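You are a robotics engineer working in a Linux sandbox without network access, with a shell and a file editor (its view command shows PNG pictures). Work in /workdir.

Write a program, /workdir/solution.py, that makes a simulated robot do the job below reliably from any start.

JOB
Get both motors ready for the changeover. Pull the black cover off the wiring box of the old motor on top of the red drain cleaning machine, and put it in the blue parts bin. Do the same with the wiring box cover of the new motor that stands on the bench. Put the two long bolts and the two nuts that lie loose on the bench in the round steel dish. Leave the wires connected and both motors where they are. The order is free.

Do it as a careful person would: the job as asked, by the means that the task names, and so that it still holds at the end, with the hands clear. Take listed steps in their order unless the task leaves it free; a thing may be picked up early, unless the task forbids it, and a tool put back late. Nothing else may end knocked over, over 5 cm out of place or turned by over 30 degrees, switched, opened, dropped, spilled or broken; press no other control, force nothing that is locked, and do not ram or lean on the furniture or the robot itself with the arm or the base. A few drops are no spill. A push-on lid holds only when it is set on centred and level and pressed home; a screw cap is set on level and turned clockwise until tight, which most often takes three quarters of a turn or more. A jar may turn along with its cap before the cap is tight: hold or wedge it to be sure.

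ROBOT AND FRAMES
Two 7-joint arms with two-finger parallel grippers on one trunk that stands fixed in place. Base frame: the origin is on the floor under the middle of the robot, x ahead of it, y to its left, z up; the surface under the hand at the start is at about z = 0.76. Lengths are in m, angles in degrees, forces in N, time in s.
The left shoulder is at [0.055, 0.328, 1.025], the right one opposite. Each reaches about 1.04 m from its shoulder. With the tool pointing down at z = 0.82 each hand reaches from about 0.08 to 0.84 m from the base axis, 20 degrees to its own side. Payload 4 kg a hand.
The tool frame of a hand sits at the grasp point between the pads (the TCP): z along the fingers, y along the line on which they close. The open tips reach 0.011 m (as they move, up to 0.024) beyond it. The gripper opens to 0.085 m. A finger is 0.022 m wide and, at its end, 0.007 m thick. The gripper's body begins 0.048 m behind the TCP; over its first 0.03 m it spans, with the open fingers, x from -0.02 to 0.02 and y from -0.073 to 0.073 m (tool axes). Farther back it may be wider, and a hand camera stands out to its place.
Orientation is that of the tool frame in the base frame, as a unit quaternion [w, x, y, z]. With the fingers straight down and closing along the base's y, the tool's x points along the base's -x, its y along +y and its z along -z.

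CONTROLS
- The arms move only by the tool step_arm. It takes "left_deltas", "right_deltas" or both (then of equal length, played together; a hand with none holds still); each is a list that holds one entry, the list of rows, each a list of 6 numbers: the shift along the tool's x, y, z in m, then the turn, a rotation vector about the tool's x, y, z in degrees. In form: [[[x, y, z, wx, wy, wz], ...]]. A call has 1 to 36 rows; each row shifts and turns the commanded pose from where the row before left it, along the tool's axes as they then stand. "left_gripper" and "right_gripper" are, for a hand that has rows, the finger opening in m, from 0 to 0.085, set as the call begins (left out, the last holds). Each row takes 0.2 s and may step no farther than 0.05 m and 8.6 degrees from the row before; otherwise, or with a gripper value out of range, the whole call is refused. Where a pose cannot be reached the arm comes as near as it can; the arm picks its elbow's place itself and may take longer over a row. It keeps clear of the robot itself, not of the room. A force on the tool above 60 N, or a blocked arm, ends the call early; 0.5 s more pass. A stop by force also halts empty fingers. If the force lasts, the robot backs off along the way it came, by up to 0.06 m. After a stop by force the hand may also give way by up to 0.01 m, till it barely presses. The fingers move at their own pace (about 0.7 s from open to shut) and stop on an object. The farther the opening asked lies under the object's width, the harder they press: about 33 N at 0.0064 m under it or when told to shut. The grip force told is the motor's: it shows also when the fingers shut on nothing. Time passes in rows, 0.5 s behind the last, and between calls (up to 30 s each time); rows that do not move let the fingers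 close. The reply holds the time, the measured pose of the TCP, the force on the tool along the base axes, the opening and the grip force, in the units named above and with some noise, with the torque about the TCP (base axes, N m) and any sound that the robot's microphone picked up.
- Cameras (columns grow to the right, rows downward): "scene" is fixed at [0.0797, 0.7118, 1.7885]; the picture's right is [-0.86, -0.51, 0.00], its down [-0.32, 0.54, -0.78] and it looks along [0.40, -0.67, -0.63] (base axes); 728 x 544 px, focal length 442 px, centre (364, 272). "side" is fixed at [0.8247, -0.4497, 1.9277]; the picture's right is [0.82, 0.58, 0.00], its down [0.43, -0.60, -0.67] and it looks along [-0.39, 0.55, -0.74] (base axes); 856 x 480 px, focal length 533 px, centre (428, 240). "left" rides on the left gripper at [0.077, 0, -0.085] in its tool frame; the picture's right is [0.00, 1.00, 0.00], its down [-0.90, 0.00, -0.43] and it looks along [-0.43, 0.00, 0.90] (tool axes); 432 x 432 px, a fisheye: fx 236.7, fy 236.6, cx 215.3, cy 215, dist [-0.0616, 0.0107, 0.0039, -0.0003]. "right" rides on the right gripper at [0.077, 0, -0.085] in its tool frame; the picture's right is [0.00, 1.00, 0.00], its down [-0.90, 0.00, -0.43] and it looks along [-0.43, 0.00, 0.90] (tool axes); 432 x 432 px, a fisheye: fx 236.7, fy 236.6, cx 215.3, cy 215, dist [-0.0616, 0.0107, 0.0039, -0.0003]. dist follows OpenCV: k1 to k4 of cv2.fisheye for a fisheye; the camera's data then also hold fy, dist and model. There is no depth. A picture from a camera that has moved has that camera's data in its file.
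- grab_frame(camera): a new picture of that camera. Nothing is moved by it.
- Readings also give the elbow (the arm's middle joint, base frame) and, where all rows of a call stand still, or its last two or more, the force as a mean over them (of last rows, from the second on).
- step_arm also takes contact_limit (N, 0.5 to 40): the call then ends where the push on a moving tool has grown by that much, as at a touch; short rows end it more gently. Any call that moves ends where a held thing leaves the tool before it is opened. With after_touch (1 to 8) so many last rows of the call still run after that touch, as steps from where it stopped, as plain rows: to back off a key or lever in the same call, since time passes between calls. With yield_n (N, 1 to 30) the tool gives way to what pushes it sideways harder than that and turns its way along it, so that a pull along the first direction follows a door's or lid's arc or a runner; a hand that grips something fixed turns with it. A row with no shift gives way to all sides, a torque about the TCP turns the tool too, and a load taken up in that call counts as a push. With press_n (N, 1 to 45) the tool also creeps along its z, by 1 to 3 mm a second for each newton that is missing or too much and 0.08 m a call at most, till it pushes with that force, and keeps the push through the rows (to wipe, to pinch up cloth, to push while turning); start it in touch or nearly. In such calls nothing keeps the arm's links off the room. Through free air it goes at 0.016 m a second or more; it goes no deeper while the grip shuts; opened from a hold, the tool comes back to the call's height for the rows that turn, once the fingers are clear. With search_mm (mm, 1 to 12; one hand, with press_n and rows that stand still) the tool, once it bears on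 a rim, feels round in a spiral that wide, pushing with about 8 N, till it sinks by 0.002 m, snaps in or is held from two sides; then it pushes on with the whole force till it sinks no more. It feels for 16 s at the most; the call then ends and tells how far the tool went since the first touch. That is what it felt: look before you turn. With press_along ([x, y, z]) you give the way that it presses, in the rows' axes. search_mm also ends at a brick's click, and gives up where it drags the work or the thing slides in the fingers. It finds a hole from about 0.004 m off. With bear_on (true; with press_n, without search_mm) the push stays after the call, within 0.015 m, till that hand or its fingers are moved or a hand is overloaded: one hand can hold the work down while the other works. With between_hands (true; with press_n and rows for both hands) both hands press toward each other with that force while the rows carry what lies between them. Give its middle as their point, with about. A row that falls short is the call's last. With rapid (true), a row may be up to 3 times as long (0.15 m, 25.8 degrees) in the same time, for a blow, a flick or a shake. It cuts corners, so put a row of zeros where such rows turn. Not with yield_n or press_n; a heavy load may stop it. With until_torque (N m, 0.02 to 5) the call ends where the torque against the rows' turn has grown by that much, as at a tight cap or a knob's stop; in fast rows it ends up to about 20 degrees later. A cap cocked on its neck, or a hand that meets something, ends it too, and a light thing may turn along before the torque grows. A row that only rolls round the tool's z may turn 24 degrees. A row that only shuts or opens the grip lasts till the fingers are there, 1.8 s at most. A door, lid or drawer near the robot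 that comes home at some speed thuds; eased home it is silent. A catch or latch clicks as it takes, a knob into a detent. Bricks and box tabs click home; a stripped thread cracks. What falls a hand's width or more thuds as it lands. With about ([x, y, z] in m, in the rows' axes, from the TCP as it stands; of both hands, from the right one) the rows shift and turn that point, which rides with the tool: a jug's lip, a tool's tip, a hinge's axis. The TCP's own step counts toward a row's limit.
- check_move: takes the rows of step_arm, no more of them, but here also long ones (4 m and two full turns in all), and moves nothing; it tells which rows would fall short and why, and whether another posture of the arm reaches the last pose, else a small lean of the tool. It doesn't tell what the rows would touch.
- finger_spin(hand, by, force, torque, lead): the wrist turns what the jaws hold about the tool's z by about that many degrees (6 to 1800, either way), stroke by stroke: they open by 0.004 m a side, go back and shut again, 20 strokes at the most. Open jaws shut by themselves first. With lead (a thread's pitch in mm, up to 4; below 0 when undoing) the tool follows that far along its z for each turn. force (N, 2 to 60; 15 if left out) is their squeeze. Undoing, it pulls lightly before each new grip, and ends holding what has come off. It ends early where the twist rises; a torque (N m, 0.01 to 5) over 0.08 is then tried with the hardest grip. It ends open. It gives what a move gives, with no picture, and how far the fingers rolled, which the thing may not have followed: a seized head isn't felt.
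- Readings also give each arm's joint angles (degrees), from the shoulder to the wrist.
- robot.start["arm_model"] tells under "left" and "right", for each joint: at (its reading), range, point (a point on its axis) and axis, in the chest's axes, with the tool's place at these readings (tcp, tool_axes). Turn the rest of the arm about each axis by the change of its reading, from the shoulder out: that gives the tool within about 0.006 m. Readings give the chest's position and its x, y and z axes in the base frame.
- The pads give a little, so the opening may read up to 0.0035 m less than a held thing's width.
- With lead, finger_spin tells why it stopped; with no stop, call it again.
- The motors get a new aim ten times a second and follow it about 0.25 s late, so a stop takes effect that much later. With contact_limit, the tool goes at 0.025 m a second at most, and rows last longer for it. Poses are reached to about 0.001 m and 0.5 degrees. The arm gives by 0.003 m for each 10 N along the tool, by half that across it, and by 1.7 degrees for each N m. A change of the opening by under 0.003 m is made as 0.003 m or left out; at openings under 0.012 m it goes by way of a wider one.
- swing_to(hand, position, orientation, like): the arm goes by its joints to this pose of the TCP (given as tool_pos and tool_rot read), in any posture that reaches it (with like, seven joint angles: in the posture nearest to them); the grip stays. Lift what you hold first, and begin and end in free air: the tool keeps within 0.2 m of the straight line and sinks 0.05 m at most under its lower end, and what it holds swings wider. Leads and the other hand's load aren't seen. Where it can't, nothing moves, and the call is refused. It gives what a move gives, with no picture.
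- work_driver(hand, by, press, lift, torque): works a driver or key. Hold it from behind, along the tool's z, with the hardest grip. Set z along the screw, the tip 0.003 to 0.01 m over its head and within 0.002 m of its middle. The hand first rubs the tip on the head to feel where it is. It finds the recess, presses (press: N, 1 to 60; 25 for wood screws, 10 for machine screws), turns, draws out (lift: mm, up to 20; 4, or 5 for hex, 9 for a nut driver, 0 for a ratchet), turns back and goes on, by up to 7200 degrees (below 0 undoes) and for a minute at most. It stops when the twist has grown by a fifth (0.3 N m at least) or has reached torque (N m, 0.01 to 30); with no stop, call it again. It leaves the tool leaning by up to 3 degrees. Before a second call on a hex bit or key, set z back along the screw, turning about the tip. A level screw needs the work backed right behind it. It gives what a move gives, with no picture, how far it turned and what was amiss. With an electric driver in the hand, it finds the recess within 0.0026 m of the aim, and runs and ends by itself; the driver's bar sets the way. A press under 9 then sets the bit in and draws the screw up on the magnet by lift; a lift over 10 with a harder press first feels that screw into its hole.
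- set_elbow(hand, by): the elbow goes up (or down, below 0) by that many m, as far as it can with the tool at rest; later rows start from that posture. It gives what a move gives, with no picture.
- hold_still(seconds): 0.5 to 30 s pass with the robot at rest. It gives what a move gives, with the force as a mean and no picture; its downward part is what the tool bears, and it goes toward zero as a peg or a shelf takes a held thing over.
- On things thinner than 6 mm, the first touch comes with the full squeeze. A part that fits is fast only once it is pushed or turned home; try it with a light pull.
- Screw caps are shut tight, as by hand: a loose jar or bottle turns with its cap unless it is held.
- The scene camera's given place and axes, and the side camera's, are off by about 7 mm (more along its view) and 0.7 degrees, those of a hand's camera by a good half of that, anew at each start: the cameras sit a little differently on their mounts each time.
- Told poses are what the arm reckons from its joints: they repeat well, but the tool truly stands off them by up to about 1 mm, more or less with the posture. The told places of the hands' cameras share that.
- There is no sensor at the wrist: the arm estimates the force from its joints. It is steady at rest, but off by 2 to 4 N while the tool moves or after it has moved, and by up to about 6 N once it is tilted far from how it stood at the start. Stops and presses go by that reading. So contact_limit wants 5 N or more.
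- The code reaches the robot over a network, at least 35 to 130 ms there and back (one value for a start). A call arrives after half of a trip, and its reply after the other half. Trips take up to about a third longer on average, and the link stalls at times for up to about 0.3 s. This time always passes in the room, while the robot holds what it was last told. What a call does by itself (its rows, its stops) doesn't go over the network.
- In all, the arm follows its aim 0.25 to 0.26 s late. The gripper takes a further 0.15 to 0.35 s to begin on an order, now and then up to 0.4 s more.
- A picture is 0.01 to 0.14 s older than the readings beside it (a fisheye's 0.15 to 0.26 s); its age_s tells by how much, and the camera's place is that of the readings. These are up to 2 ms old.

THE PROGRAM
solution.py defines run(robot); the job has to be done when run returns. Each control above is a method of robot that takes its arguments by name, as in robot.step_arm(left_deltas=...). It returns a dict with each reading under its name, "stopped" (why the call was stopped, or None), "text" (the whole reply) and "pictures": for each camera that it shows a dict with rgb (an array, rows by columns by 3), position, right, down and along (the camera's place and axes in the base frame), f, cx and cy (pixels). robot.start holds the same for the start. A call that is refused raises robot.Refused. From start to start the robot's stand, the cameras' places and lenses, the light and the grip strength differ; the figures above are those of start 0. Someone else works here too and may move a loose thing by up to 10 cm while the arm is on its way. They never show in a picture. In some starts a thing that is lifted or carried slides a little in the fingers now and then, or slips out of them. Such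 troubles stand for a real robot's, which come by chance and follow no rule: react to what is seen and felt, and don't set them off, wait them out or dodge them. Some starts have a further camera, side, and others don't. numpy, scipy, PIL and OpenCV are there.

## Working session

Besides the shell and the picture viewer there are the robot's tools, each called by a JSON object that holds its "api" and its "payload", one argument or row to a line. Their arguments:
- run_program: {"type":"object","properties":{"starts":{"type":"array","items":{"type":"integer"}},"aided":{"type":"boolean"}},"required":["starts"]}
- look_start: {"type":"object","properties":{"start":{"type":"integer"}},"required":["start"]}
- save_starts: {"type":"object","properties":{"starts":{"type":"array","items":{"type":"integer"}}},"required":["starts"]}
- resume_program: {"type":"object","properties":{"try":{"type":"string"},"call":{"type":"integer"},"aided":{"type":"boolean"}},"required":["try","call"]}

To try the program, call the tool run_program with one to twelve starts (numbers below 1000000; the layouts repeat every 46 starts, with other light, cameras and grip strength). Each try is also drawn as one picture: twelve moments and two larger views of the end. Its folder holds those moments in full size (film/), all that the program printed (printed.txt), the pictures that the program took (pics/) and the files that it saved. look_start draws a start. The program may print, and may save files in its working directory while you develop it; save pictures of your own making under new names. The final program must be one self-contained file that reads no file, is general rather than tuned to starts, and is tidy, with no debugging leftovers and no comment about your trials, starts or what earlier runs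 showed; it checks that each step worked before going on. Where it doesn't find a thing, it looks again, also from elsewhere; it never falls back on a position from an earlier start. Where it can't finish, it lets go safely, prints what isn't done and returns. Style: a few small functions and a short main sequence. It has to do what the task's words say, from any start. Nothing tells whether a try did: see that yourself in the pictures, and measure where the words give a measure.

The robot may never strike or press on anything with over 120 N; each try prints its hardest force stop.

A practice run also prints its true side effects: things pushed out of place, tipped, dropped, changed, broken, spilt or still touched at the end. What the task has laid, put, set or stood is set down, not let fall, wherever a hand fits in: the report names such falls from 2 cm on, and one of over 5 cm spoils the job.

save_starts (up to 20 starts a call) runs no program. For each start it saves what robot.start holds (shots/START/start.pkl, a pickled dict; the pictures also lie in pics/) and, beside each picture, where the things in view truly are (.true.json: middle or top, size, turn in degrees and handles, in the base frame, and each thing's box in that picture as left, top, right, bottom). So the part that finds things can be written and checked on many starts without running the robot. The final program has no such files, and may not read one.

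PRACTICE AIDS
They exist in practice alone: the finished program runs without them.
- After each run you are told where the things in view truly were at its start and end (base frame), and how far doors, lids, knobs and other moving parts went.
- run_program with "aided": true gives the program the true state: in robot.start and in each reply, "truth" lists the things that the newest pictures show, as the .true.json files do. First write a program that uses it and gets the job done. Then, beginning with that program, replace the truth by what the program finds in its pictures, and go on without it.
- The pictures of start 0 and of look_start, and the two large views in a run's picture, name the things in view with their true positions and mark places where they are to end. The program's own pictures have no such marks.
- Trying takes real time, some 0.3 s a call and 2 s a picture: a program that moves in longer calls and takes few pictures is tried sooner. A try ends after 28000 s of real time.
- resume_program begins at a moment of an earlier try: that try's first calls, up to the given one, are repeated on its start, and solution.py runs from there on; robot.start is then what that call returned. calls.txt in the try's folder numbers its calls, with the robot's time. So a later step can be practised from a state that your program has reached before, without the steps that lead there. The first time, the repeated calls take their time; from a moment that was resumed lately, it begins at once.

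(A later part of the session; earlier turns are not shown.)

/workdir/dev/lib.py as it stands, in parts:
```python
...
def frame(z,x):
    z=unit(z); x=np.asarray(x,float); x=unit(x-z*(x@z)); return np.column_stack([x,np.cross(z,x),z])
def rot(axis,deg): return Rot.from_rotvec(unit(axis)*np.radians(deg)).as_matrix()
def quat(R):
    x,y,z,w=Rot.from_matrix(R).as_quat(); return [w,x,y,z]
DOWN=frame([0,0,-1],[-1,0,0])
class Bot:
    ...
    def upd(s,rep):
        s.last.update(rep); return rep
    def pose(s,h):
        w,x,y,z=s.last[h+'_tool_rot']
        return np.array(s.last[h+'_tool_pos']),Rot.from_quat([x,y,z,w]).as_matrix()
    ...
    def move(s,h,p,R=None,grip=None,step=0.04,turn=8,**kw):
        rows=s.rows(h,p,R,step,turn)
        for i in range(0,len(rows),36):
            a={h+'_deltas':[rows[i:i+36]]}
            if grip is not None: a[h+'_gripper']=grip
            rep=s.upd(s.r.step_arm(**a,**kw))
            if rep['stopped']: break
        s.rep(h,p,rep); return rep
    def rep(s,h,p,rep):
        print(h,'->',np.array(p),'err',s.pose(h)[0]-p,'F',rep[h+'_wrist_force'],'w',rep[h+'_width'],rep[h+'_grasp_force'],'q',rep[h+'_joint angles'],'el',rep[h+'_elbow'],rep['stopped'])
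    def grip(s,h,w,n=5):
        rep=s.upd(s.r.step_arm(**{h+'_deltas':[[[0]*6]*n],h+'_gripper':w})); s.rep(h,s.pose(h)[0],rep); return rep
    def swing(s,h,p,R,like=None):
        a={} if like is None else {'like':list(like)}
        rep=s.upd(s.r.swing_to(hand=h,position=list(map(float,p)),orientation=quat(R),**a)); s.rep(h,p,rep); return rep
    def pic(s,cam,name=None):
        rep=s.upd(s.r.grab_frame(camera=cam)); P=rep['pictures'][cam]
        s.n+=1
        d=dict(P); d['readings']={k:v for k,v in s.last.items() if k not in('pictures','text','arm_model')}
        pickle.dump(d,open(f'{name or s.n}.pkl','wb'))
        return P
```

{"api": "run_program", "payload": {
  "starts": [9],
  "aided": true
}}

```text
start 9: the program ran to its end; ended at 28 s after 29 calls; force stops 0; side effects: none; picture: runs/004_start9/film.png
truly, at the start (base frame, m): bolt bin top [0.42, 0.25, 0.764], turned -90.0 degrees; bolt middle [0.38, 0.07, 0.769], turned -90.0 degrees; steel parts dish middle [0.39, -0.07, 0.777], turned -90.0 degrees; bolt middle [0.46, 0.08, 0.769], turned -90.0 degrees; nut middle [0.53, 0.04, 0.764], turned -90.0 degrees; nut middle [0.52, -0.05, 0.764], turned -90.0 degrees; new motor direction switch middle [0.404, -0.27, 0.909], turned to -0.0 degrees (shut -24.0, open 24.0); new motor box cover middle [0.368, -0.275, 0.862], turned -90.0 degrees; new motor reset button middle [0.466, -0.186, 0.885], slid to -0.0 (shut 0.0, open 0.003); new motor middle [0.462, -0.279, 0.838], turned -90.0 degrees; new motor pulley middle [0.48, -0.409, 0.835], turned to 0.0 degrees (shut 0.0, open 360.0); bolt bin middle [0.42, 0.25, 0.822], turned -90.0 degrees; old motor hose barb middle [0.75, 0.211, 1.211], turned to -0.0 degrees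 (shut 0.0, open 3.0); machine cord middle [0.667, -0.249, 0.846]; old motor box cover middle [0.736, 0.157, 1.261], turned -96.0 degrees; nut driver middle [0.35, -0.56, 0.775], turned -90.0 degrees
truly, at the end (base frame, m): bolt bin top [0.42, 0.25, 0.764], turned -90.0 degrees; bolt middle [0.38, 0.07, 0.769], turned -90.0 degrees; steel parts dish middle [0.39, -0.07, 0.777], turned -90.0 degrees; bolt middle [0.46, 0.08, 0.769], turned -90.0 degrees; nut middle [0.53, 0.04, 0.764], turned -90.0 degrees; nut middle [0.52, -0.05, 0.764], turned -90.0 degrees; bolt bin middle [0.42, 0.25, 0.822], turned -90.0 degrees; new motor reset button middle [0.466, -0.186, 0.885], slid to -0.0 (shut 0.0, open 0.003); new motor hose barb middle [0.376, -0.233, 0.801], turned to -0.0 degrees (shut 0.0, open 3.0); new motor box cover middle [0.368, -0.275, 0.862], turned -90.0 degrees; new motor middle [0.462, -0.279, 0.838], turned -90.0 degrees; machine cord middle [0.667, -0.249, 0.846]; air hose end middle [0.63, 0.461, 0.765], turned 103.0 degrees; old motor hose barb middle [0.75, 0.211, 1.211], turned to -0.0 degrees (shut 0.0, open 3.0); cable drum middle [0.846, 0.128, 0.967], turned to -0.0 degrees (shut 0.0, open 360.0); drain cleaning machine middle [0.849, 0.135, 1.039], turned -94.0 degrees
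truly, parts that move: new motor direction switch turns from -24 (shut) to 24 (open) degrees: -0 at the start, -0 to -0 on the way, -0 at the end; new motor reset button slides from 0 (shut) to 3 (open) mm: -0 at the start, -0 to -0 on the way, -0 at the end; new motor pulley turns from 0 (shut) to 360 (open) degrees: 0 at the start, 0 to 0 on the way, 0 at the end; old motor hose barb turns from 0 (shut) to 3 (open) degrees: -0 at the start, -0 to -0 on the way, -0 at the end; old motor direction switch turns from -24 (shut) to 24 (open) degrees: 0 at the start, 0 to 0 on the way, 0 at the end; old motor reset button slides from 0 (shut) to 3 (open) mm: -0 at the start, -0 to -0 on the way, -0 at the end; motor plate turns from 0 (shut) to 0 (open) degrees: -0 at the start, -0 to -0 on the way, -0 at the end; old motor pulley turns from 0 (shut) to 360 (open) degrees: -0 at the start, -0 to -0 on the way, -0 at the end
147.6]
right_elbow: [0.105, -0.1728, 1.4132]
left joints allow a turn about the tool's z of: [340.0, -20.0]
chest position: [0.0001, 0.0, 1.0247]
chest axes: [[1.0, 0.0, 0.0], [0.0, 1.0, 0.0], [0.0, 0.0, 1.0]]
every row is in reach
left -> [0.5404 0.157  1.3026] err [0.     0.0001 0.0013] F [-2.9, -2.1, 0.4] w 0.0851 0.1 q [-61.8, -38.1, -55.4, 110.3, -66.6, 18.5, -143.1] el [-0.0718, 0.1012, 1.3531] None
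left -> [0.6578 0.157  1.2776] err [ 0.0003 -0.0005 -0.0013] F [-2.1, -1.6, -0.4] w 0.0851 0.1 q [-90.5, -22.5, -95.1, 101.1, -71.8, 0.2, -131.0] el [0.0491, 0.1629, 1.4109] None
left -> [0.5893 0.157  1.2922] err [ 0.      0.0002 -0.0005] F [-2.9, -1.7, -1.1] w 0.0851 0.1 q [-68.8, -29.3, -69.2, 107.4, -66.1, 8.6, -140.6] el [-0.025, 0.1359, 1.3891] None
left -> [0.653 0.24  1.286] err [-0.0002  0.      0.0002] F [-1.5, -1.6, -2.9] w 0.0851 0.0 q [-57.2, 20.6, -54.3, 91.2, -68.9, 44.3, -83.5] el [0.131, 0.4551, 1.42] None
right -> [ 0.33  -0.275  0.98 ] err [-0.0006  0.0001 -0.0005] F [-0.5, 0.8, 0.3] w 0.0851 0.1 q [-97.6, -31.2, -74.9, 118.1, -31.4, 73.4, -145.0] el [0.0791, -0.107, 1.381] None
right -> [ 0.3   -0.275  0.94 ] err [ 0.0002 -0.0005  0.0007] F [0.4, 1.2, -0.3] w 0.0851 0.0 q [-81.7, -32.1, -61.8, 134.3, -38.2, 58.0, -138.7] el [0.0179, -0.1048, 1.378] None
right -> [ 0.33  -0.275  1.   ] err [ 0.0003  0.0005 -0.0001] F [0.2, -1.0, 0.4] w 0.0851 0.0 q [-95.2, -30.0, -72.8, 115.2, -29.2, 76.3, -147.5] el [0.0699, -0.1139, 1.3859] None
right -> [ 0.36 -0.1   0.95] err [-0.011  -0.0676  0.0193] F [0.3, 0.4, 0.7] w 0.0851 0.0 q [-108.2, -73.7, -50.7, 111.4, -57.0, 117.5, -175.5] el [0.179, 0.0569, 1.138] None
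right -> [ 0.34 -0.15  0.86] err [ 0.0086 -0.0185  0.1074] F [1.3, 0.5, 1.0] w 0.0851 0.0 q [-108.4, -73.8, -51.0, 111.8, -57.1, 117.4, -175.5] el [0.1809, 0.0569, 1.1377] None
right -> [0.44 0.   0.92] err [0.0011 0.0004 0.0002] F [1.0, 0.1, 1.1] w 0.0851 0.1 q [-103.1, -70.2, -77.5, 84.3, -71.2, 103.7, -168.3] el [0.14, 0.06, 1.1609] None
left -> [0.45 0.3  1.2 ] err [ 0.0002  0.     -0.001 ] F [0.1, -1.9, -0.2] w 0.0851 0.1 q [34.6, 12.6, 42.4, 66.7, -9.0, 103.5, -175.0] el [0.143, 0.281, 1.434] None
left -> [0.45 0.25 0.97] err [-0.0009  0.0007 -0.0002] F [0.4, -1.0, -0.4] w 0.0851 0.1 q [50.0, 21.8, 53.0, 102.6, -19.0, 65.5, -170.9] el [0.1689, 0.2121, 1.4139] None
left -> [0.45 0.25 0.97] err [-0.0006 -0.0009 -0.0003] F [-0.2, -1.0, -0.9] w 0.0851 0.1 q [64.1, 50.0, 99.9, 103.4, -49.2, 88.9, -175.3] el [0.2139, 0.0419, 1.2909] None
```

```bash
cd /workdir; ls runs/004_start9 runs/004_start9/pics | head -70; head -30 runs/004_start9/printed.txt | cut -c1-400; cat > dev/show.py <<'E'
import sys,pickle,cv2,numpy as np
def load(f): return pickle.load(open(f,'rb'))
def sheet(ims,out,cols=3,size=None):
    if size: ims=[cv2.resize(i,(size,int(size*i.shape[0]/i.shape[1])),interpolation=cv2.INTER_CUBIC) for i in ims]
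    H=max(i.shape[0] for i in ims); W=max(i.shape[1] for i in ims)
    rows=-(-len(ims)//cols); S=np.zeros((rows*H,cols*W,3),np.uint8)
    for k,i in enumerate(ims):
        if i.ndim==2: i=np.dstack([i]*3)
        S[k//cols*H:k//cols*H+i.shape[0],k%cols*W:k%cols*W+i.shape[1]]=i
    cv2.imwrite(out,S[:,:,::-1])
def gam(i,g=0.6): return (255*(i/255.)**g).astype(np.uint8)
if __name__=='__main__':
    d=sys.argv[1]; cols=int(sys.argv[2]); size=int(sys.argv[3])
    sheet([gam(load(f'{d}/{n}.pkl')['rgb'],0.7) for n in sys.argv[4:]],'v/a.png',cols,size)
E
python3 dev/show.py runs/004_start9 3 640 o1 o2 o3 n1 n2 n3
```

```text
runs/004_start9:
b1.pkl
b2.pkl
calls.txt
d2.pkl
d3.pkl
film
film.png
n1.pkl
n2.pkl
n3.pkl
n4.pkl
n5.pkl
o1.pkl
o2.pkl
o3.pkl
pics
printed.txt
s2.pkl
s3.pkl
solution.py

runs/004_start9/pics:
000_left.json
000_left.png
000_right.json
000_right.png
000_scene.json
000_scene.png
000_side.json
000_side.png
004_left.json
004_left.png
007_left.json
007_left.png
008_scene.json
008_scene.png
009_side.json
009_side.png
012_left.json
012_left.png
015_right.json
015_right.png
017_right.json
017_right.png
020_right.json
020_right.png
023_right.json
023_right.png
025_right.json
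025_right.png
029_left.json
029_left.png
031_left.json
031_left.png
032_scene.json
032_scene.png
033_side.json
033_side.png
left -> [0.4   0.335 1.25 ] err [-0.0005  0.0004  0.0001] F [-1.0, -0.7, -1.5] w 0.0851 0.0 q [-131.2, -18.5, -95.4, 60.3, -20.6, 116.4, -153.9] el [0.1429, 0.217, 1.4221] None
dict_keys(['stopped', 'text', 'clock', 'left_tool_pos', 'left_tool_rot', 'left_wrist_force', 'left_wrist_torque', 'left_width', 'left_grasp_force', 'left_joint angles', 'left_elbow', 'right_tool_pos', 'right_tool_rot', 'right_wrist_force', 'right_wrist_torque', 'right_width', 'right_grasp_force', 'right_joint angles', 'right_elbow', "left joints allow a turn about the tool's z of", 'chest position
clock: 1.4
left_tool_pos: [0.3995, 0.3354, 1.2501]
left_tool_rot: [0.0, 0.001, 1.0, 0.0]
left_wrist_force: [-1.0, -0.7, -1.5]
left_wrist_torque: [0.29, -0.09, -0.26]
left_width: 0.0851
left_grasp_force: 0.0
left_joint angles: [-131.2, -18.5, -95.4, 60.3, -20.6, 116.4, -153.9]
left_elbow: [0.1429, 0.217, 1.4221]
right_tool_pos: [0.3739, -0.3353, 1.1294]
right_tool_rot: [0.001, 0.0, 1.0, 0.0]
right_wrist_force: [0.1, 0.0, -0.2]
right_wrist_torque: [0.01, -0.01, -0.03]
right_width: 0.0851
right_grasp_force: 0.2
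right_joint angles: [-109.6, -22.0, -76.2, 89.9, -21.5, 95.1, -147.6]
right_elbow: [0.105, -0.1728, 1.4132]
left joints allow a turn about the tool's z of: [340.0, -20.0]
chest position: [0.0001, 0.0, 1.0247]
chest axes: [[1.0, 0.0, 0.0], [0.0, 1.0, 0.0], [0.0, 0.0, 1.0]]
every row is in reach
left -> [0.5404 0.157  1.3026] err [0.     0.0001 0.0013] F [-2.9, -2.1, 0.4] w 0.0851 0.1 q [-61.8, -38.1, -55.4, 110.3, -66.6, 18.5, -143.1] el [-0.0718, 0.1012, 1.3531] None
left -> [0.6578 0.157  1.2776] err [ 0.0003 -0.0005 -0.0013] F [-2.1, -1.6, -0.4] w 0.0851 0.1 q [-90.5, -22.5, -95.1, 101.1, -71.8, 0.2, -131.0] el [0.0491, 0.1629, 1.4109] None
left -> [0.5893 0.157  1.2922] err [ 0.      0.0002 -0.0005] F [-2.9, -1.7, -1.1] w 0.0851 0.1 q [-68.8, -29.3, -69.2, 107.4, -66.1, 8.6, -140.6] el [-0.025, 0.1359, 1.3891] None
left -> [0.653 0.24  1.286] err [-0.0002  0.      0.0002] F [-1.5, -1.6, -2.9] w 0.0851 0.0 q [-57.2, 20.6, -54.3, 91.2, -68.9, 44.3, -83.5] el [0.131, 0.4551, 1.42] None
right -> [ 0.33  -0.275  0.98 ] err [-0.0006  0.0001 -0.0005] F [-0.5, 0.8, 0.3] w 0.0851 0.1 q [-97.6, -31.2, -74.9, 118.1, -31.4, 73.4, -145.0] el [0.0791, -0.107, 1.381] None
right -> [ 0.3   -0.275  0.94 ] err [ 0.0002 -0.0005  0.0007] F [0.4, 1.2, -0.3] w 0.0851 0.0 q [-81.7, -32.1, -61.8, 134.3, -38.2, 58.0, -138.7] el [0.0179, -0.1048, 1.378] None
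right -> [ 0.33  -0.275  1.   ] err [ 0.0003  0.0005 -0.0001] F [0.2, -1.0, 0.4] w 0.0851 0.0 q [-95.2, -30.0, -72.8, 115.2, -29.2, 76.3, -147.5] el [0.0699, -0.1139, 1.3859] None
```

View /workdir/v/a.png

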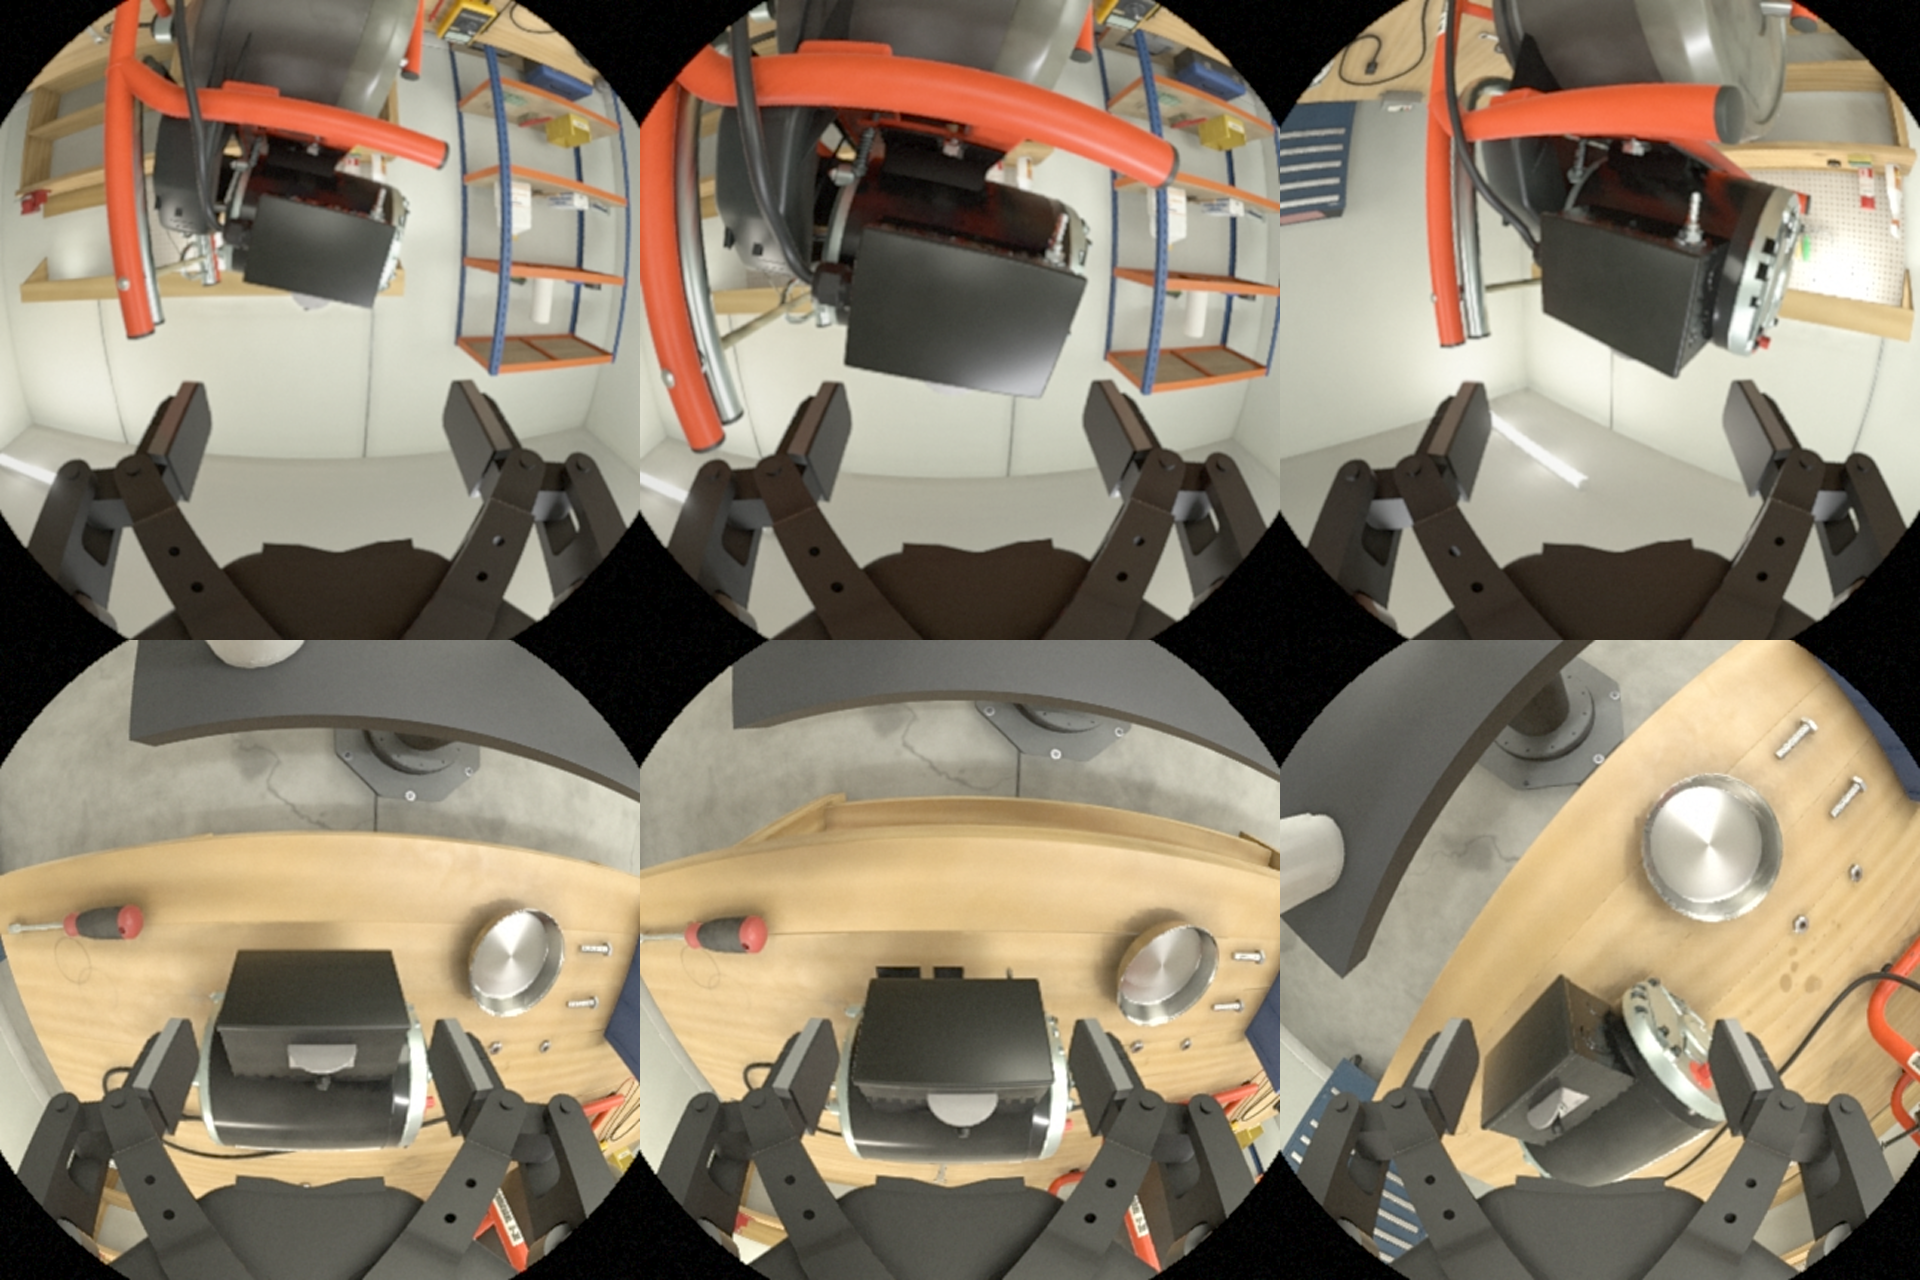

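```bash
cd /workdir; python3 dev/show.py runs/004_start9 3 640 n5 b1 b2 s2 s3 d3
```

```text
(no output)
```

View /workdir/v/a.png

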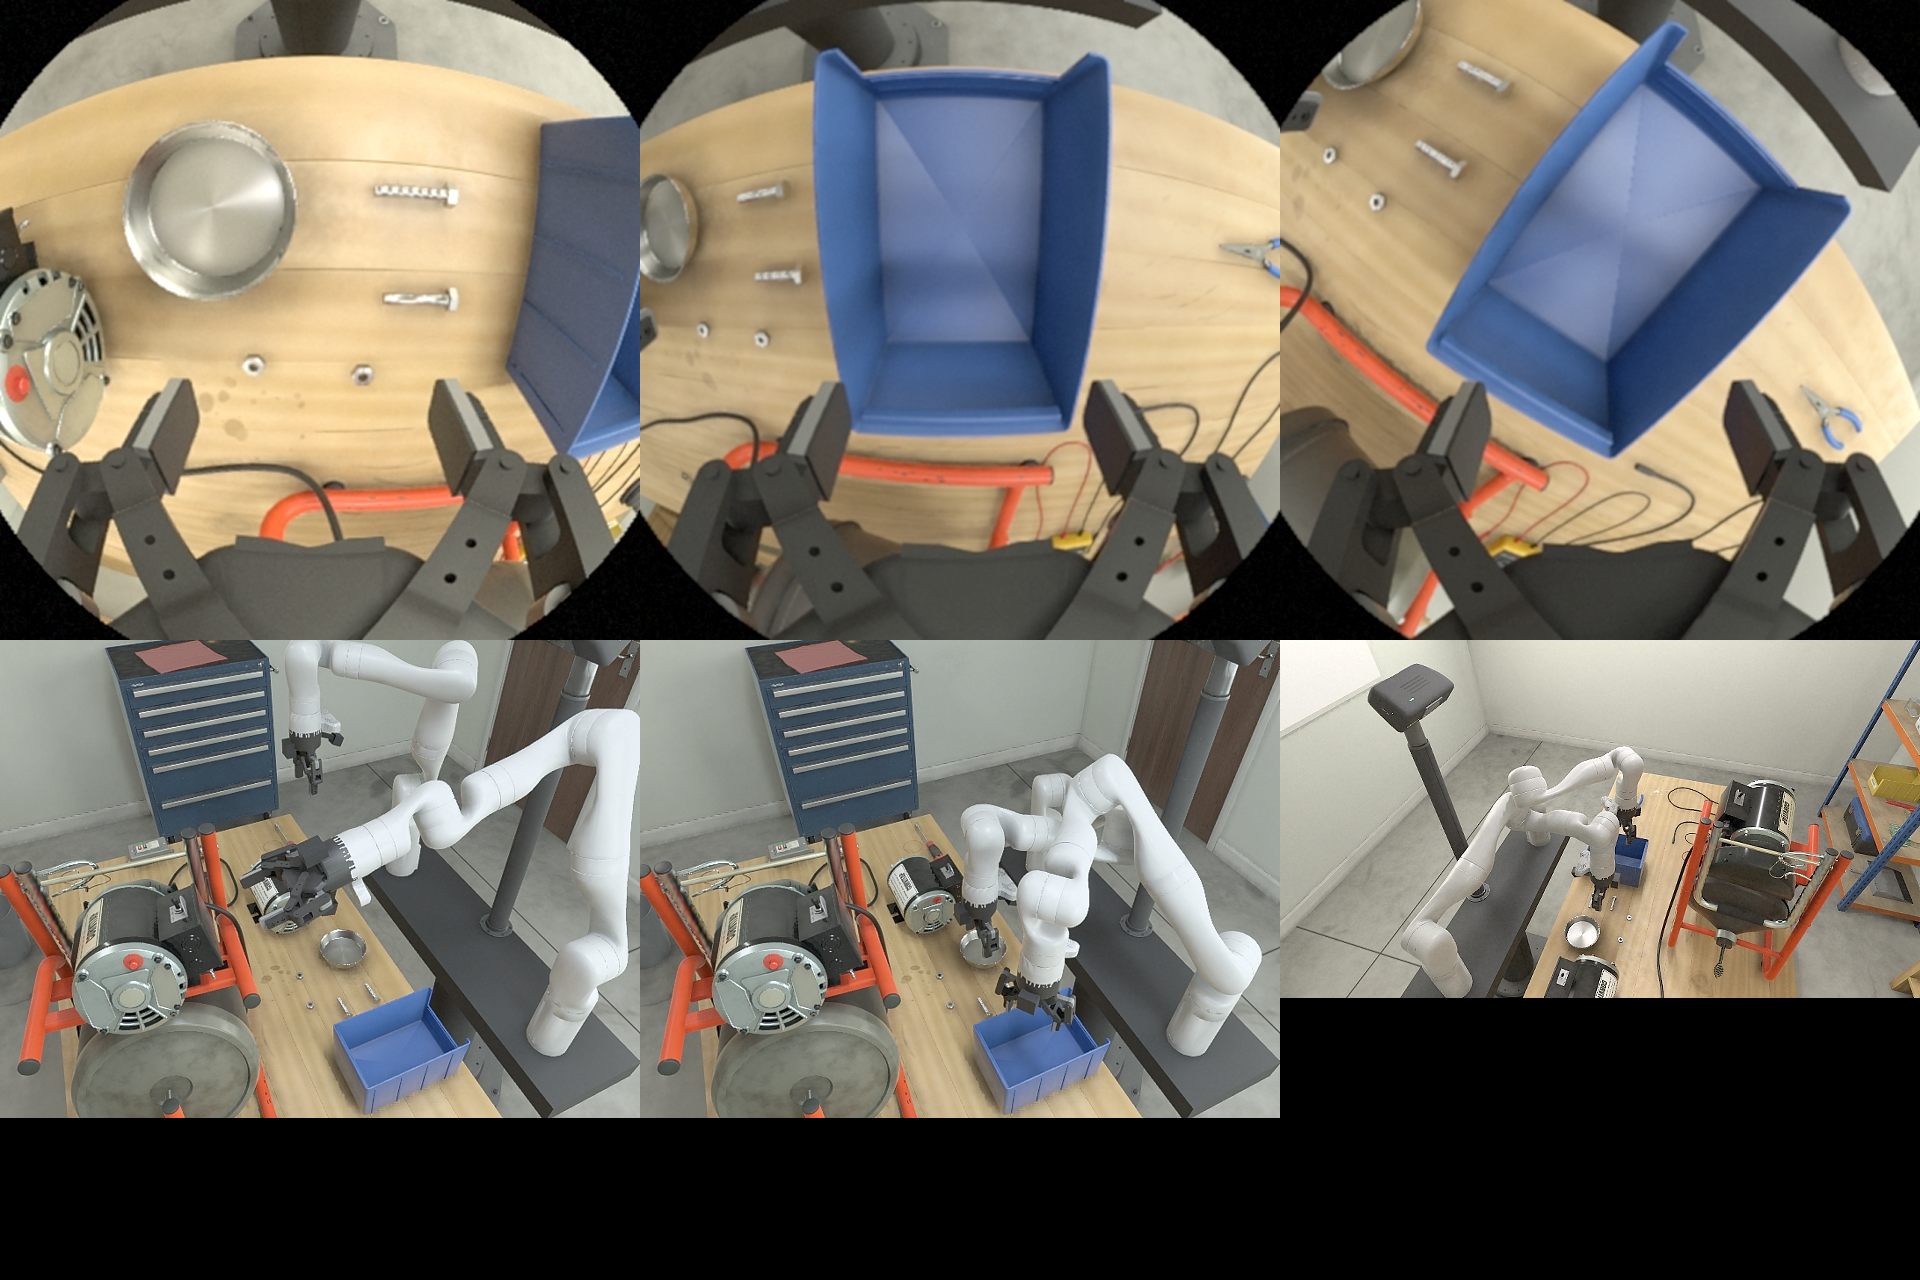

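```bash
cd /workdir; cat >> dev/lib.py <<'E'
def project(P,X):
    d=np.asarray(X,float)-P['position']
    x,y,z=d@P['right'],d@P['down'],d@P['along']
    if 'dist' not in P: return np.stack([P['cx']+P['f']*x/z,P['cy']+P['f']*y/z],-1)
    r=np.hypot(x,y)+1e-12; t=np.arctan2(r,z); k=P['dist']
    td=t*(1+k[0]*t**2+k[1]*t**4+k[2]*t**6+k[3]*t**8)
    return np.stack([P['cx']+P['f']*td*x/r,P['cy']+P['fy']*td*y/r],-1)
def rays(P,uv):
    uv=np.asarray(uv,float)
    x=(uv[...,0]-P['cx'])/P['f']; y=(uv[...,1]-P['cy'])/P.get('fy',P['f'])
    if 'dist' in P:
        td=np.hypot(x,y)+1e-12; t=td.copy(); k=P['dist']
        for _ in range(12): t=td/(1+k[0]*t**2+k[1]*t**4+k[2]*t**6+k[3]*t**8)
        x,y,z=np.sin(t)*x/td,np.sin(t)*y/td,np.cos(t)
    else: z=np.ones_like(x)
    d=x[...,None]*P['right']+y[...,None]*P['down']+z[...,None]*P['along']
    return d/np.linalg.norm(d,axis=-1,keepdims=True)
class Arm:
    def __init__(s,start,h):
        m=start['arm_model'][h]; C=np.array(start['chest axes']).T; c=np.array(start['chest position'])
        s.at=np.array(m['at']); s.lim=np.array(m['range']); s.pt=np.array(m['point'])@C.T+c
        s.ax=np.array(m['axis'])@C.T; s.ax/=np.linalg.norm(s.ax,axis=1)[:,None]; s.tcp=C@m['tcp']+c; s.R=C@np.array(m['tool_axes']).T
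    def fk(s,q):
        Rs=Rot.from_rotvec(s.ax*np.radians(np.asarray(q)-s.at)[:,None]).as_matrix()
        R=np.eye(3); t=np.zeros(3); pts=[]; axs=[]
        for i in range(7):
            pts.append(R@s.pt[i]+t); axs.append(R@s.ax[i])
            t=t+R@(s.pt[i]-Rs[i]@s.pt[i]); R=R@Rs[i]
        return R@s.tcp+t,R@s.R,np.array(pts),np.array(axs)
    def ik(s,p,R,q,margin=3,it=60):
        q=np.array(q,float)
        for _ in range(it):
            pp,RR,pts,axs=s.fk(q)
            e=np.r_[p-pp,0.3*Rot.from_matrix(R@RR.T).as_rotvec()]
            if np.linalg.norm(e)<2e-4: return q
            J=np.vstack([np.cross(axs,pp-pts).T,0.3*axs.T])
            dq=J.T@np.linalg.solve(J@J.T+1e-4*np.eye(6),e)
            hit=((q<=s.lim[:,0]+margin+1e-6)&(dq<0))|((q>=s.lim[:,1]-margin-1e-6)&(dq>0))
            if hit.any():
                J[:,hit]=0; dq=J.T@np.linalg.solve(J@J.T+1e-4*np.eye(6),e)
            dq=np.degrees(dq); dq*=min(1,25/max(np.abs(dq).max(),1e-9))
            q=np.clip(q+dq,s.lim[:,0]+margin,s.lim[:,1]-margin)
        return None
E
python3 - <<'E'
s=open('dev/lib.py').read()
s=s.replace("""        s.rep(h,p,rep); return rep
    def rep(s,h,p,rep):
        print(h,'->',np.array(p),'err',s.pose(h)[0]-p,""","""        s.rep(h,p,rep,R); return rep
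    def rep(s,h,p,rep,R=None):
        print(h[0],np.array(p),'err',(1000*(s.pose(h)[0]-p)).round(1),'' if R is None else round(np.degrees(Rot.from_matrix(R.T@s.pose(h)[1]).magnitude()),1),""")
s=s.replace("orientation=quat(R),**a)); s.rep(h,p,rep)","orientation=quat(R),**a)); s.rep(h,p,rep,R)")
s=s.replace("""        rep=s.upd(s.r.grab_frame""","""        s.upd(s.r.hold_still(seconds=0.5))
        rep=s.upd(s.r.grab_frame""")
s=s.replace("""'w',rep[h+'_width'],rep[h+'_grasp_force'],'q',rep[h+'_joint angles'],'el',rep[h+'_elbow'],rep['stopped'])""","""'w',rep[h+'_width'],rep[h+'_grasp_force'],'q',np.round(rep[h+'_joint angles']).astype(int),rep['stopped'] or '')""")
open('dev/lib.py','w').write(s)
E
cat > dev/t2.py <<'E'
def run(robot):
    b=Bot(robot)
    b.move('left',[0.45,0.2,1.02],DOWN)
    R=frame([0,1,0.3],[0,0,-1])
    b.swing('right',[0.45,-0.08,1.2],R)
    b.pic('right','g1')
    b.move('right',[0.45,0.04,1.2],R); b.pic('right','g2')
    b.move('left',[0.45,0.2,1.02],rot([0,0,1],-90)@DOWN); b.pic('right','g3')
    b.move('left',[0.45,0.2,1.02],rot([0,0,1],-180)@DOWN); b.pic('right','g4')
    b.move('left',[0.45,0.2,1.02],rot([0,0,1],-270)@DOWN); b.pic('right','g5')
    b.grip('left',0.02); b.pic('right','g6')
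E
cat dev/lib.py dev/t2.py > solution.py
```

```text
(no output)
```

{"api": "run_program", "payload": {
  "starts": [9]
}}

```text
start 9: the program crashed; ended at 2 s after 2 calls; force stops 0; side effects: none; picture: runs/005_start9/film.png
truly, at the start (base frame, m): bolt bin top [0.42, 0.25, 0.764], turned -90.0 degrees; bolt middle [0.38, 0.07, 0.769], turned -90.0 degrees; steel parts dish middle [0.39, -0.07, 0.777], turned -90.0 degrees; bolt middle [0.46, 0.08, 0.769], turned -90.0 degrees; nut middle [0.53, 0.04, 0.764], turned -90.0 degrees; nut middle [0.52, -0.05, 0.764], turned -90.0 degrees; new motor direction switch middle [0.404, -0.27, 0.909], turned to -0.0 degrees (shut -24.0, open 24.0); new motor box cover middle [0.368, -0.275, 0.862], turned -90.0 degrees; new motor reset button middle [0.466, -0.186, 0.885], slid to -0.0 (shut 0.0, open 0.003); new motor middle [0.462, -0.279, 0.838], turned -90.0 degrees; new motor pulley middle [0.48, -0.409, 0.835], turned to 0.0 degrees (shut 0.0, open 360.0); bolt bin middle [0.42, 0.25, 0.822], turned -90.0 degrees; old motor hose barb middle [0.75, 0.211, 1.211], turned to -0.0 degrees (shut 0.0, open 3.0); machine cord middle [0.667, -0.249, 0.846]; old motor box cover middle [0.736, 0.157, 1.261], turned -96.0 degrees; nut driver middle [0.35, -0.56, 0.775], turned -90.0 degrees
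truly, at the end (base frame, m): bolt bin top [0.42, 0.25, 0.764], turned -90.0 degrees; bolt middle [0.38, 0.07, 0.769], turned -90.0 degrees; steel parts dish middle [0.39, -0.07, 0.777], turned -90.0 degrees; bolt middle [0.46, 0.08, 0.769], turned -90.0 degrees; nut middle [0.53, 0.04, 0.764], turned -90.0 degrees; nut middle [0.52, -0.05, 0.764], turned -90.0 degrees; bolt bin middle [0.42, 0.25, 0.822], turned -90.0 degrees; new motor direction switch middle [0.404, -0.27, 0.909], turned to -0.0 degrees (shut -24.0, open 24.0); new motor box cover middle [0.368, -0.275, 0.862], turned -90.0 degrees; new motor reset button middle [0.466, -0.186, 0.885], slid to -0.0 (shut 0.0, open 0.003); new motor middle [0.462, -0.279, 0.838], turned -90.0 degrees; new motor pulley middle [0.48, -0.409, 0.835], turned to 0.0 degrees (shut 0.0, open 360.0); old motor hose barb middle [0.75, 0.211, 1.211], turned to -0.0 degrees (shut 0.0, open 3.0); old motor box cover middle [0.736, 0.157, 1.261], turned -96.0 degrees; cord gland middle [0.753, 0.095, 1.245], turned -53.0 degrees; cable drum middle [0.846, 0.128, 0.967], turned to -0.0 degrees (shut 0.0, open 360.0)
truly, parts that move: new motor direction switch turns from -24 (shut) to 24 (open) degrees: -0 at the start, -0 to -0 on the way, -0 at the end; new motor reset button slides from 0 (shut) to 3 (open) mm: -0 at the start, -0 to -0 on the way, -0 at the end; new motor pulley turns from 0 (shut) to 360 (open) degrees: 0 at the start, 0 to 0 on the way, 0 at the end; old motor hose barb turns from 0 (shut) to 3 (open) degrees: -0 at the start, -0 to -0 on the way, -0 at the end; cable drum turns from 0 (shut) to 360 (open) degrees: -0 at the start, -0 to -0 on the way, -0 at the end
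l [0.45 0.2  1.02] err [ 0.5  0.  -0.5] 0.3 F [-0.8, 0.4, -1.0] w 0.0851 0.1 q [-115  -35  -98   91  -35   84 -160] 
Traceback (most recent call last):
  File "solution.py", line 99, in run
    b.swing('right',[0.45,-0.08,1.2],R)
    ~~~~~~~^^^^^^^^^^^^^^^^^^^^^^^^^^^^
  File "solution.py", line 44, in swing
    rep=s.upd(s.r.swing_to(hand=h,position=list(map(float,p)),orientation=quat(R),**a)); s.rep(h,p,rep,R); return rep
              ~~~~~~~~~~~~^^^^^^^^^^^^^^^^^^^^^^^^^^^^^^^^^^^^^^^^^^^^^^^^^^^^^^^^^^^^
Refused: it found no way there; nothing moved
```

```bash
cd /workdir; cat > dev/t2.py <<'E'
def run(robot):
    b=Bot(robot)
    b.move('left',[0.45,0.2,1.02],DOWN)
    R=rot([1,0,0],90)@DOWN
    b.move('right',[0.53,-0.1,1.11],R)
    b.pic('right','g1')
    b.move('right',[0.53,0.06,1.11],R); b.pic('right','g2')
    b.move('left',[0.45,0.2,1.02],rot([0,0,1],-90)@DOWN); b.pic('right','g3')
    b.move('left',[0.45,0.2,1.02],rot([0,0,1],-180)@DOWN); b.pic('right','g4')
    b.move('left',[0.45,0.2,1.02],rot([0,0,1],-270)@DOWN); b.pic('right','g5')
    b.grip('left',0.02); b.pic('right','g6')
E
cat dev/lib.py dev/t2.py > solution.py
```

```text
(no output)
```

{"api": "run_program", "payload": {
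  "starts": [9],
  "aided": true
}}

```text
start 9: the program ran to its end; ended at 25 s after 19 calls; force stops 0; side effects: none; picture: runs/006_start9/film.png
truly, at the start (base frame, m): bolt bin top [0.42, 0.25, 0.764], turned -90.0 degrees; bolt middle [0.38, 0.07, 0.769], turned -90.0 degrees; steel parts dish middle [0.39, -0.07, 0.777], turned -90.0 degrees; bolt middle [0.46, 0.08, 0.769], turned -90.0 degrees; nut middle [0.53, 0.04, 0.764], turned -90.0 degrees; nut middle [0.52, -0.05, 0.764], turned -90.0 degrees; new motor direction switch middle [0.404, -0.27, 0.909], turned to -0.0 degrees (shut -24.0, open 24.0); new motor box cover middle [0.368, -0.275, 0.862], turned -90.0 degrees; new motor reset button middle [0.466, -0.186, 0.885], slid to -0.0 (shut 0.0, open 0.003); new motor middle [0.462, -0.279, 0.838], turned -90.0 degrees; new motor pulley middle [0.48, -0.409, 0.835], turned to 0.0 degrees (shut 0.0, open 360.0); bolt bin middle [0.42, 0.25, 0.822], turned -90.0 degrees; old motor hose barb middle [0.75, 0.211, 1.211], turned to -0.0 degrees (shut 0.0, open 3.0); machine cord middle [0.667, -0.249, 0.846]; old motor box cover middle [0.736, 0.157, 1.261], turned -96.0 degrees; nut driver middle [0.35, -0.56, 0.775], turned -90.0 degrees
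truly, at the end (base frame, m): bolt bin top [0.42, 0.25, 0.764], turned -90.0 degrees; bolt middle [0.38, 0.07, 0.769], turned -90.0 degrees; steel parts dish middle [0.39, -0.07, 0.777], turned -90.0 degrees; bolt middle [0.46, 0.08, 0.769], turned -90.0 degrees; nut middle [0.53, 0.04, 0.764], turned -90.0 degrees; nut middle [0.52, -0.05, 0.764], turned -90.0 degrees; bolt bin middle [0.42, 0.25, 0.822], turned -90.0 degrees; cord gland middle [0.753, 0.095, 1.245], turned -53.0 degrees; old motor box cover middle [0.736, 0.157, 1.261], turned -96.0 degrees; old motor hose barb middle [0.75, 0.211, 1.211], turned to -0.0 degrees (shut 0.0, open 3.0); belt guard middle [0.834, 0.021, 1.178], turned -96.0 degrees; folding handle middle [0.838, -0.024, 1.116], turned to -0.0 degrees (shut 0.0, open 180.0); old motor direction switch middle [0.771, 0.147, 1.309], turned to 0.0 degrees (shut -24.0, open 24.0); new motor reset button middle [0.466, -0.186, 0.885], slid to -0.0 (shut 0.0, open 0.003); drain cleaning machine middle [0.849, 0.135, 1.039], turned -94.0 degrees; old motor middle [0.83, 0.148, 1.237], turned -96.0 degrees
truly, parts that move: new motor direction switch turns from -24 (shut) to 24 (open) degrees: -0 at the start, -0 to -0 on the way, -0 at the end; new motor reset button slides from 0 (shut) to 3 (open) mm: -0 at the start, -0 to -0 on the way, -0 at the end; new motor pulley turns from 0 (shut) to 360 (open) degrees: 0 at the start, 0 to 0 on the way, 0 at the end; old motor hose barb turns from 0 (shut) to 3 (open) degrees: -0 at the start, -0 to -0 on the way, -0 at the end; cable drum turns from 0 (shut) to 360 (open) degrees: -0 at the start, -0 to -0 on the way, -0 at the end; folding handle turns from 0 (shut) to 180 (open) degrees: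 -0 at the start, -0 to -0 on the way, -0 at the end; old motor direction switch turns from -24 (shut) to 24 (open) degrees: 0 at the start, 0 to 0 on the way, 0 at the end
l [0.45 0.2  1.02] err [ 0.   0.5 -0.5] 0.2 F [-0.6, 0.4, -1.2] w 0.0851 0.1 q [-115  -35  -98   92  -35   84 -160] 
r [ 0.53 -0.1   1.11] err [ 0.3 -0.5  0.4] 0.4 F [4.8, 2.7, -0.6] w 0.0851 0.0 q [-172  -44 -147   98  -92  118 -130] 
r [0.53 0.06 1.11] err [0.2 0.3 0. ] 0.4 F [4.7, 2.7, -0.5] w 0.0851 0.1 q [-156  -43 -152   98 -105  101 -135] 
l [0.45 0.2  1.02] err [-0.4  0.   0.3] 0.1 F [0.0, -1.4, 0.3] w 0.0851 0.0 q [-124  -24 -121   92  -21   76  -84] 
l [0.45 0.2  1.02] err [-0.1  0.7 -0.4] 0.3 F [-0.2, -2.1, -0.2] w 0.0851 0.1 q [-136  -19 -141   92  -12   73   -2] 
l [0.45 0.2  1.02] err [-0.1 -0.3 -0.2] 0.3 F [0.0, 0.5, -1.1] w 0.0851 0.1 q [-140  -18 -147   92  -10   72   85] 
l [0.45   0.1997 1.0196] err [0. 0. 0.]  F [0.0, 0.5, -1.2] w 0.0196 0.0 q [-140  -18 -147   92  -10   72   85]
```

```bash
cd /workdir; cat > dev/a1.py <<'E'
import sys; sys.path.insert(0,'dev')
from lib import *; from show import *
ims=[]
for n in ['g2','g3','g4','g5','g6']:
    P=load(f'runs/006_start9/{n}.pkl'); r=P['readings']
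    p=np.array(r['left_tool_pos'])
    print(P['position'])
    # plane through left TCP normal to y
    a=np.arange(-0.12,0.12,0.0004); z=np.arange(0.25,-0.03,-0.0004)
    A,Z=np.meshgrid(a,z); X=p+np.stack([A,0*A,Z],-1)
    uv=project(P,X).astype(np.float32)
    im=cv2.remap(gam(P['rgb'],0.6),uv[...,0],uv[...,1],cv2.INTER_CUBIC)
    for k in range(-12,13,2):
        x=int((k/100+0.12)/0.0004); cv2.line(im,(x,0),(x,700),(0,255,0) if k==0 else (255,0,0),1) if k%4==0 else None; cv2.putText(im,str(k),(x,690),0,0.4,(255,255,0))
    for k in range(-2,25,2):
        y=int((0.25-k/100)/0.0004); cv2.line(im,(0,y),(600,y),(0,255,0) if k==0 else (255,0,0),1) if k%4==0 else None; cv2.putText(im,str(k),(0,y),0,0.4,(255,255,0))
    ims.append(im)
sheet(ims,'v/a.png',3)
E
python3 dev/a1.py
```

```text
[ 0.4532 -0.0249  1.11  ]
[ 0.4532 -0.0249  1.1099]
[ 0.4532 -0.025   1.1099]
[ 0.4532 -0.025   1.1099]
[ 0.4532 -0.025   1.1099]
```

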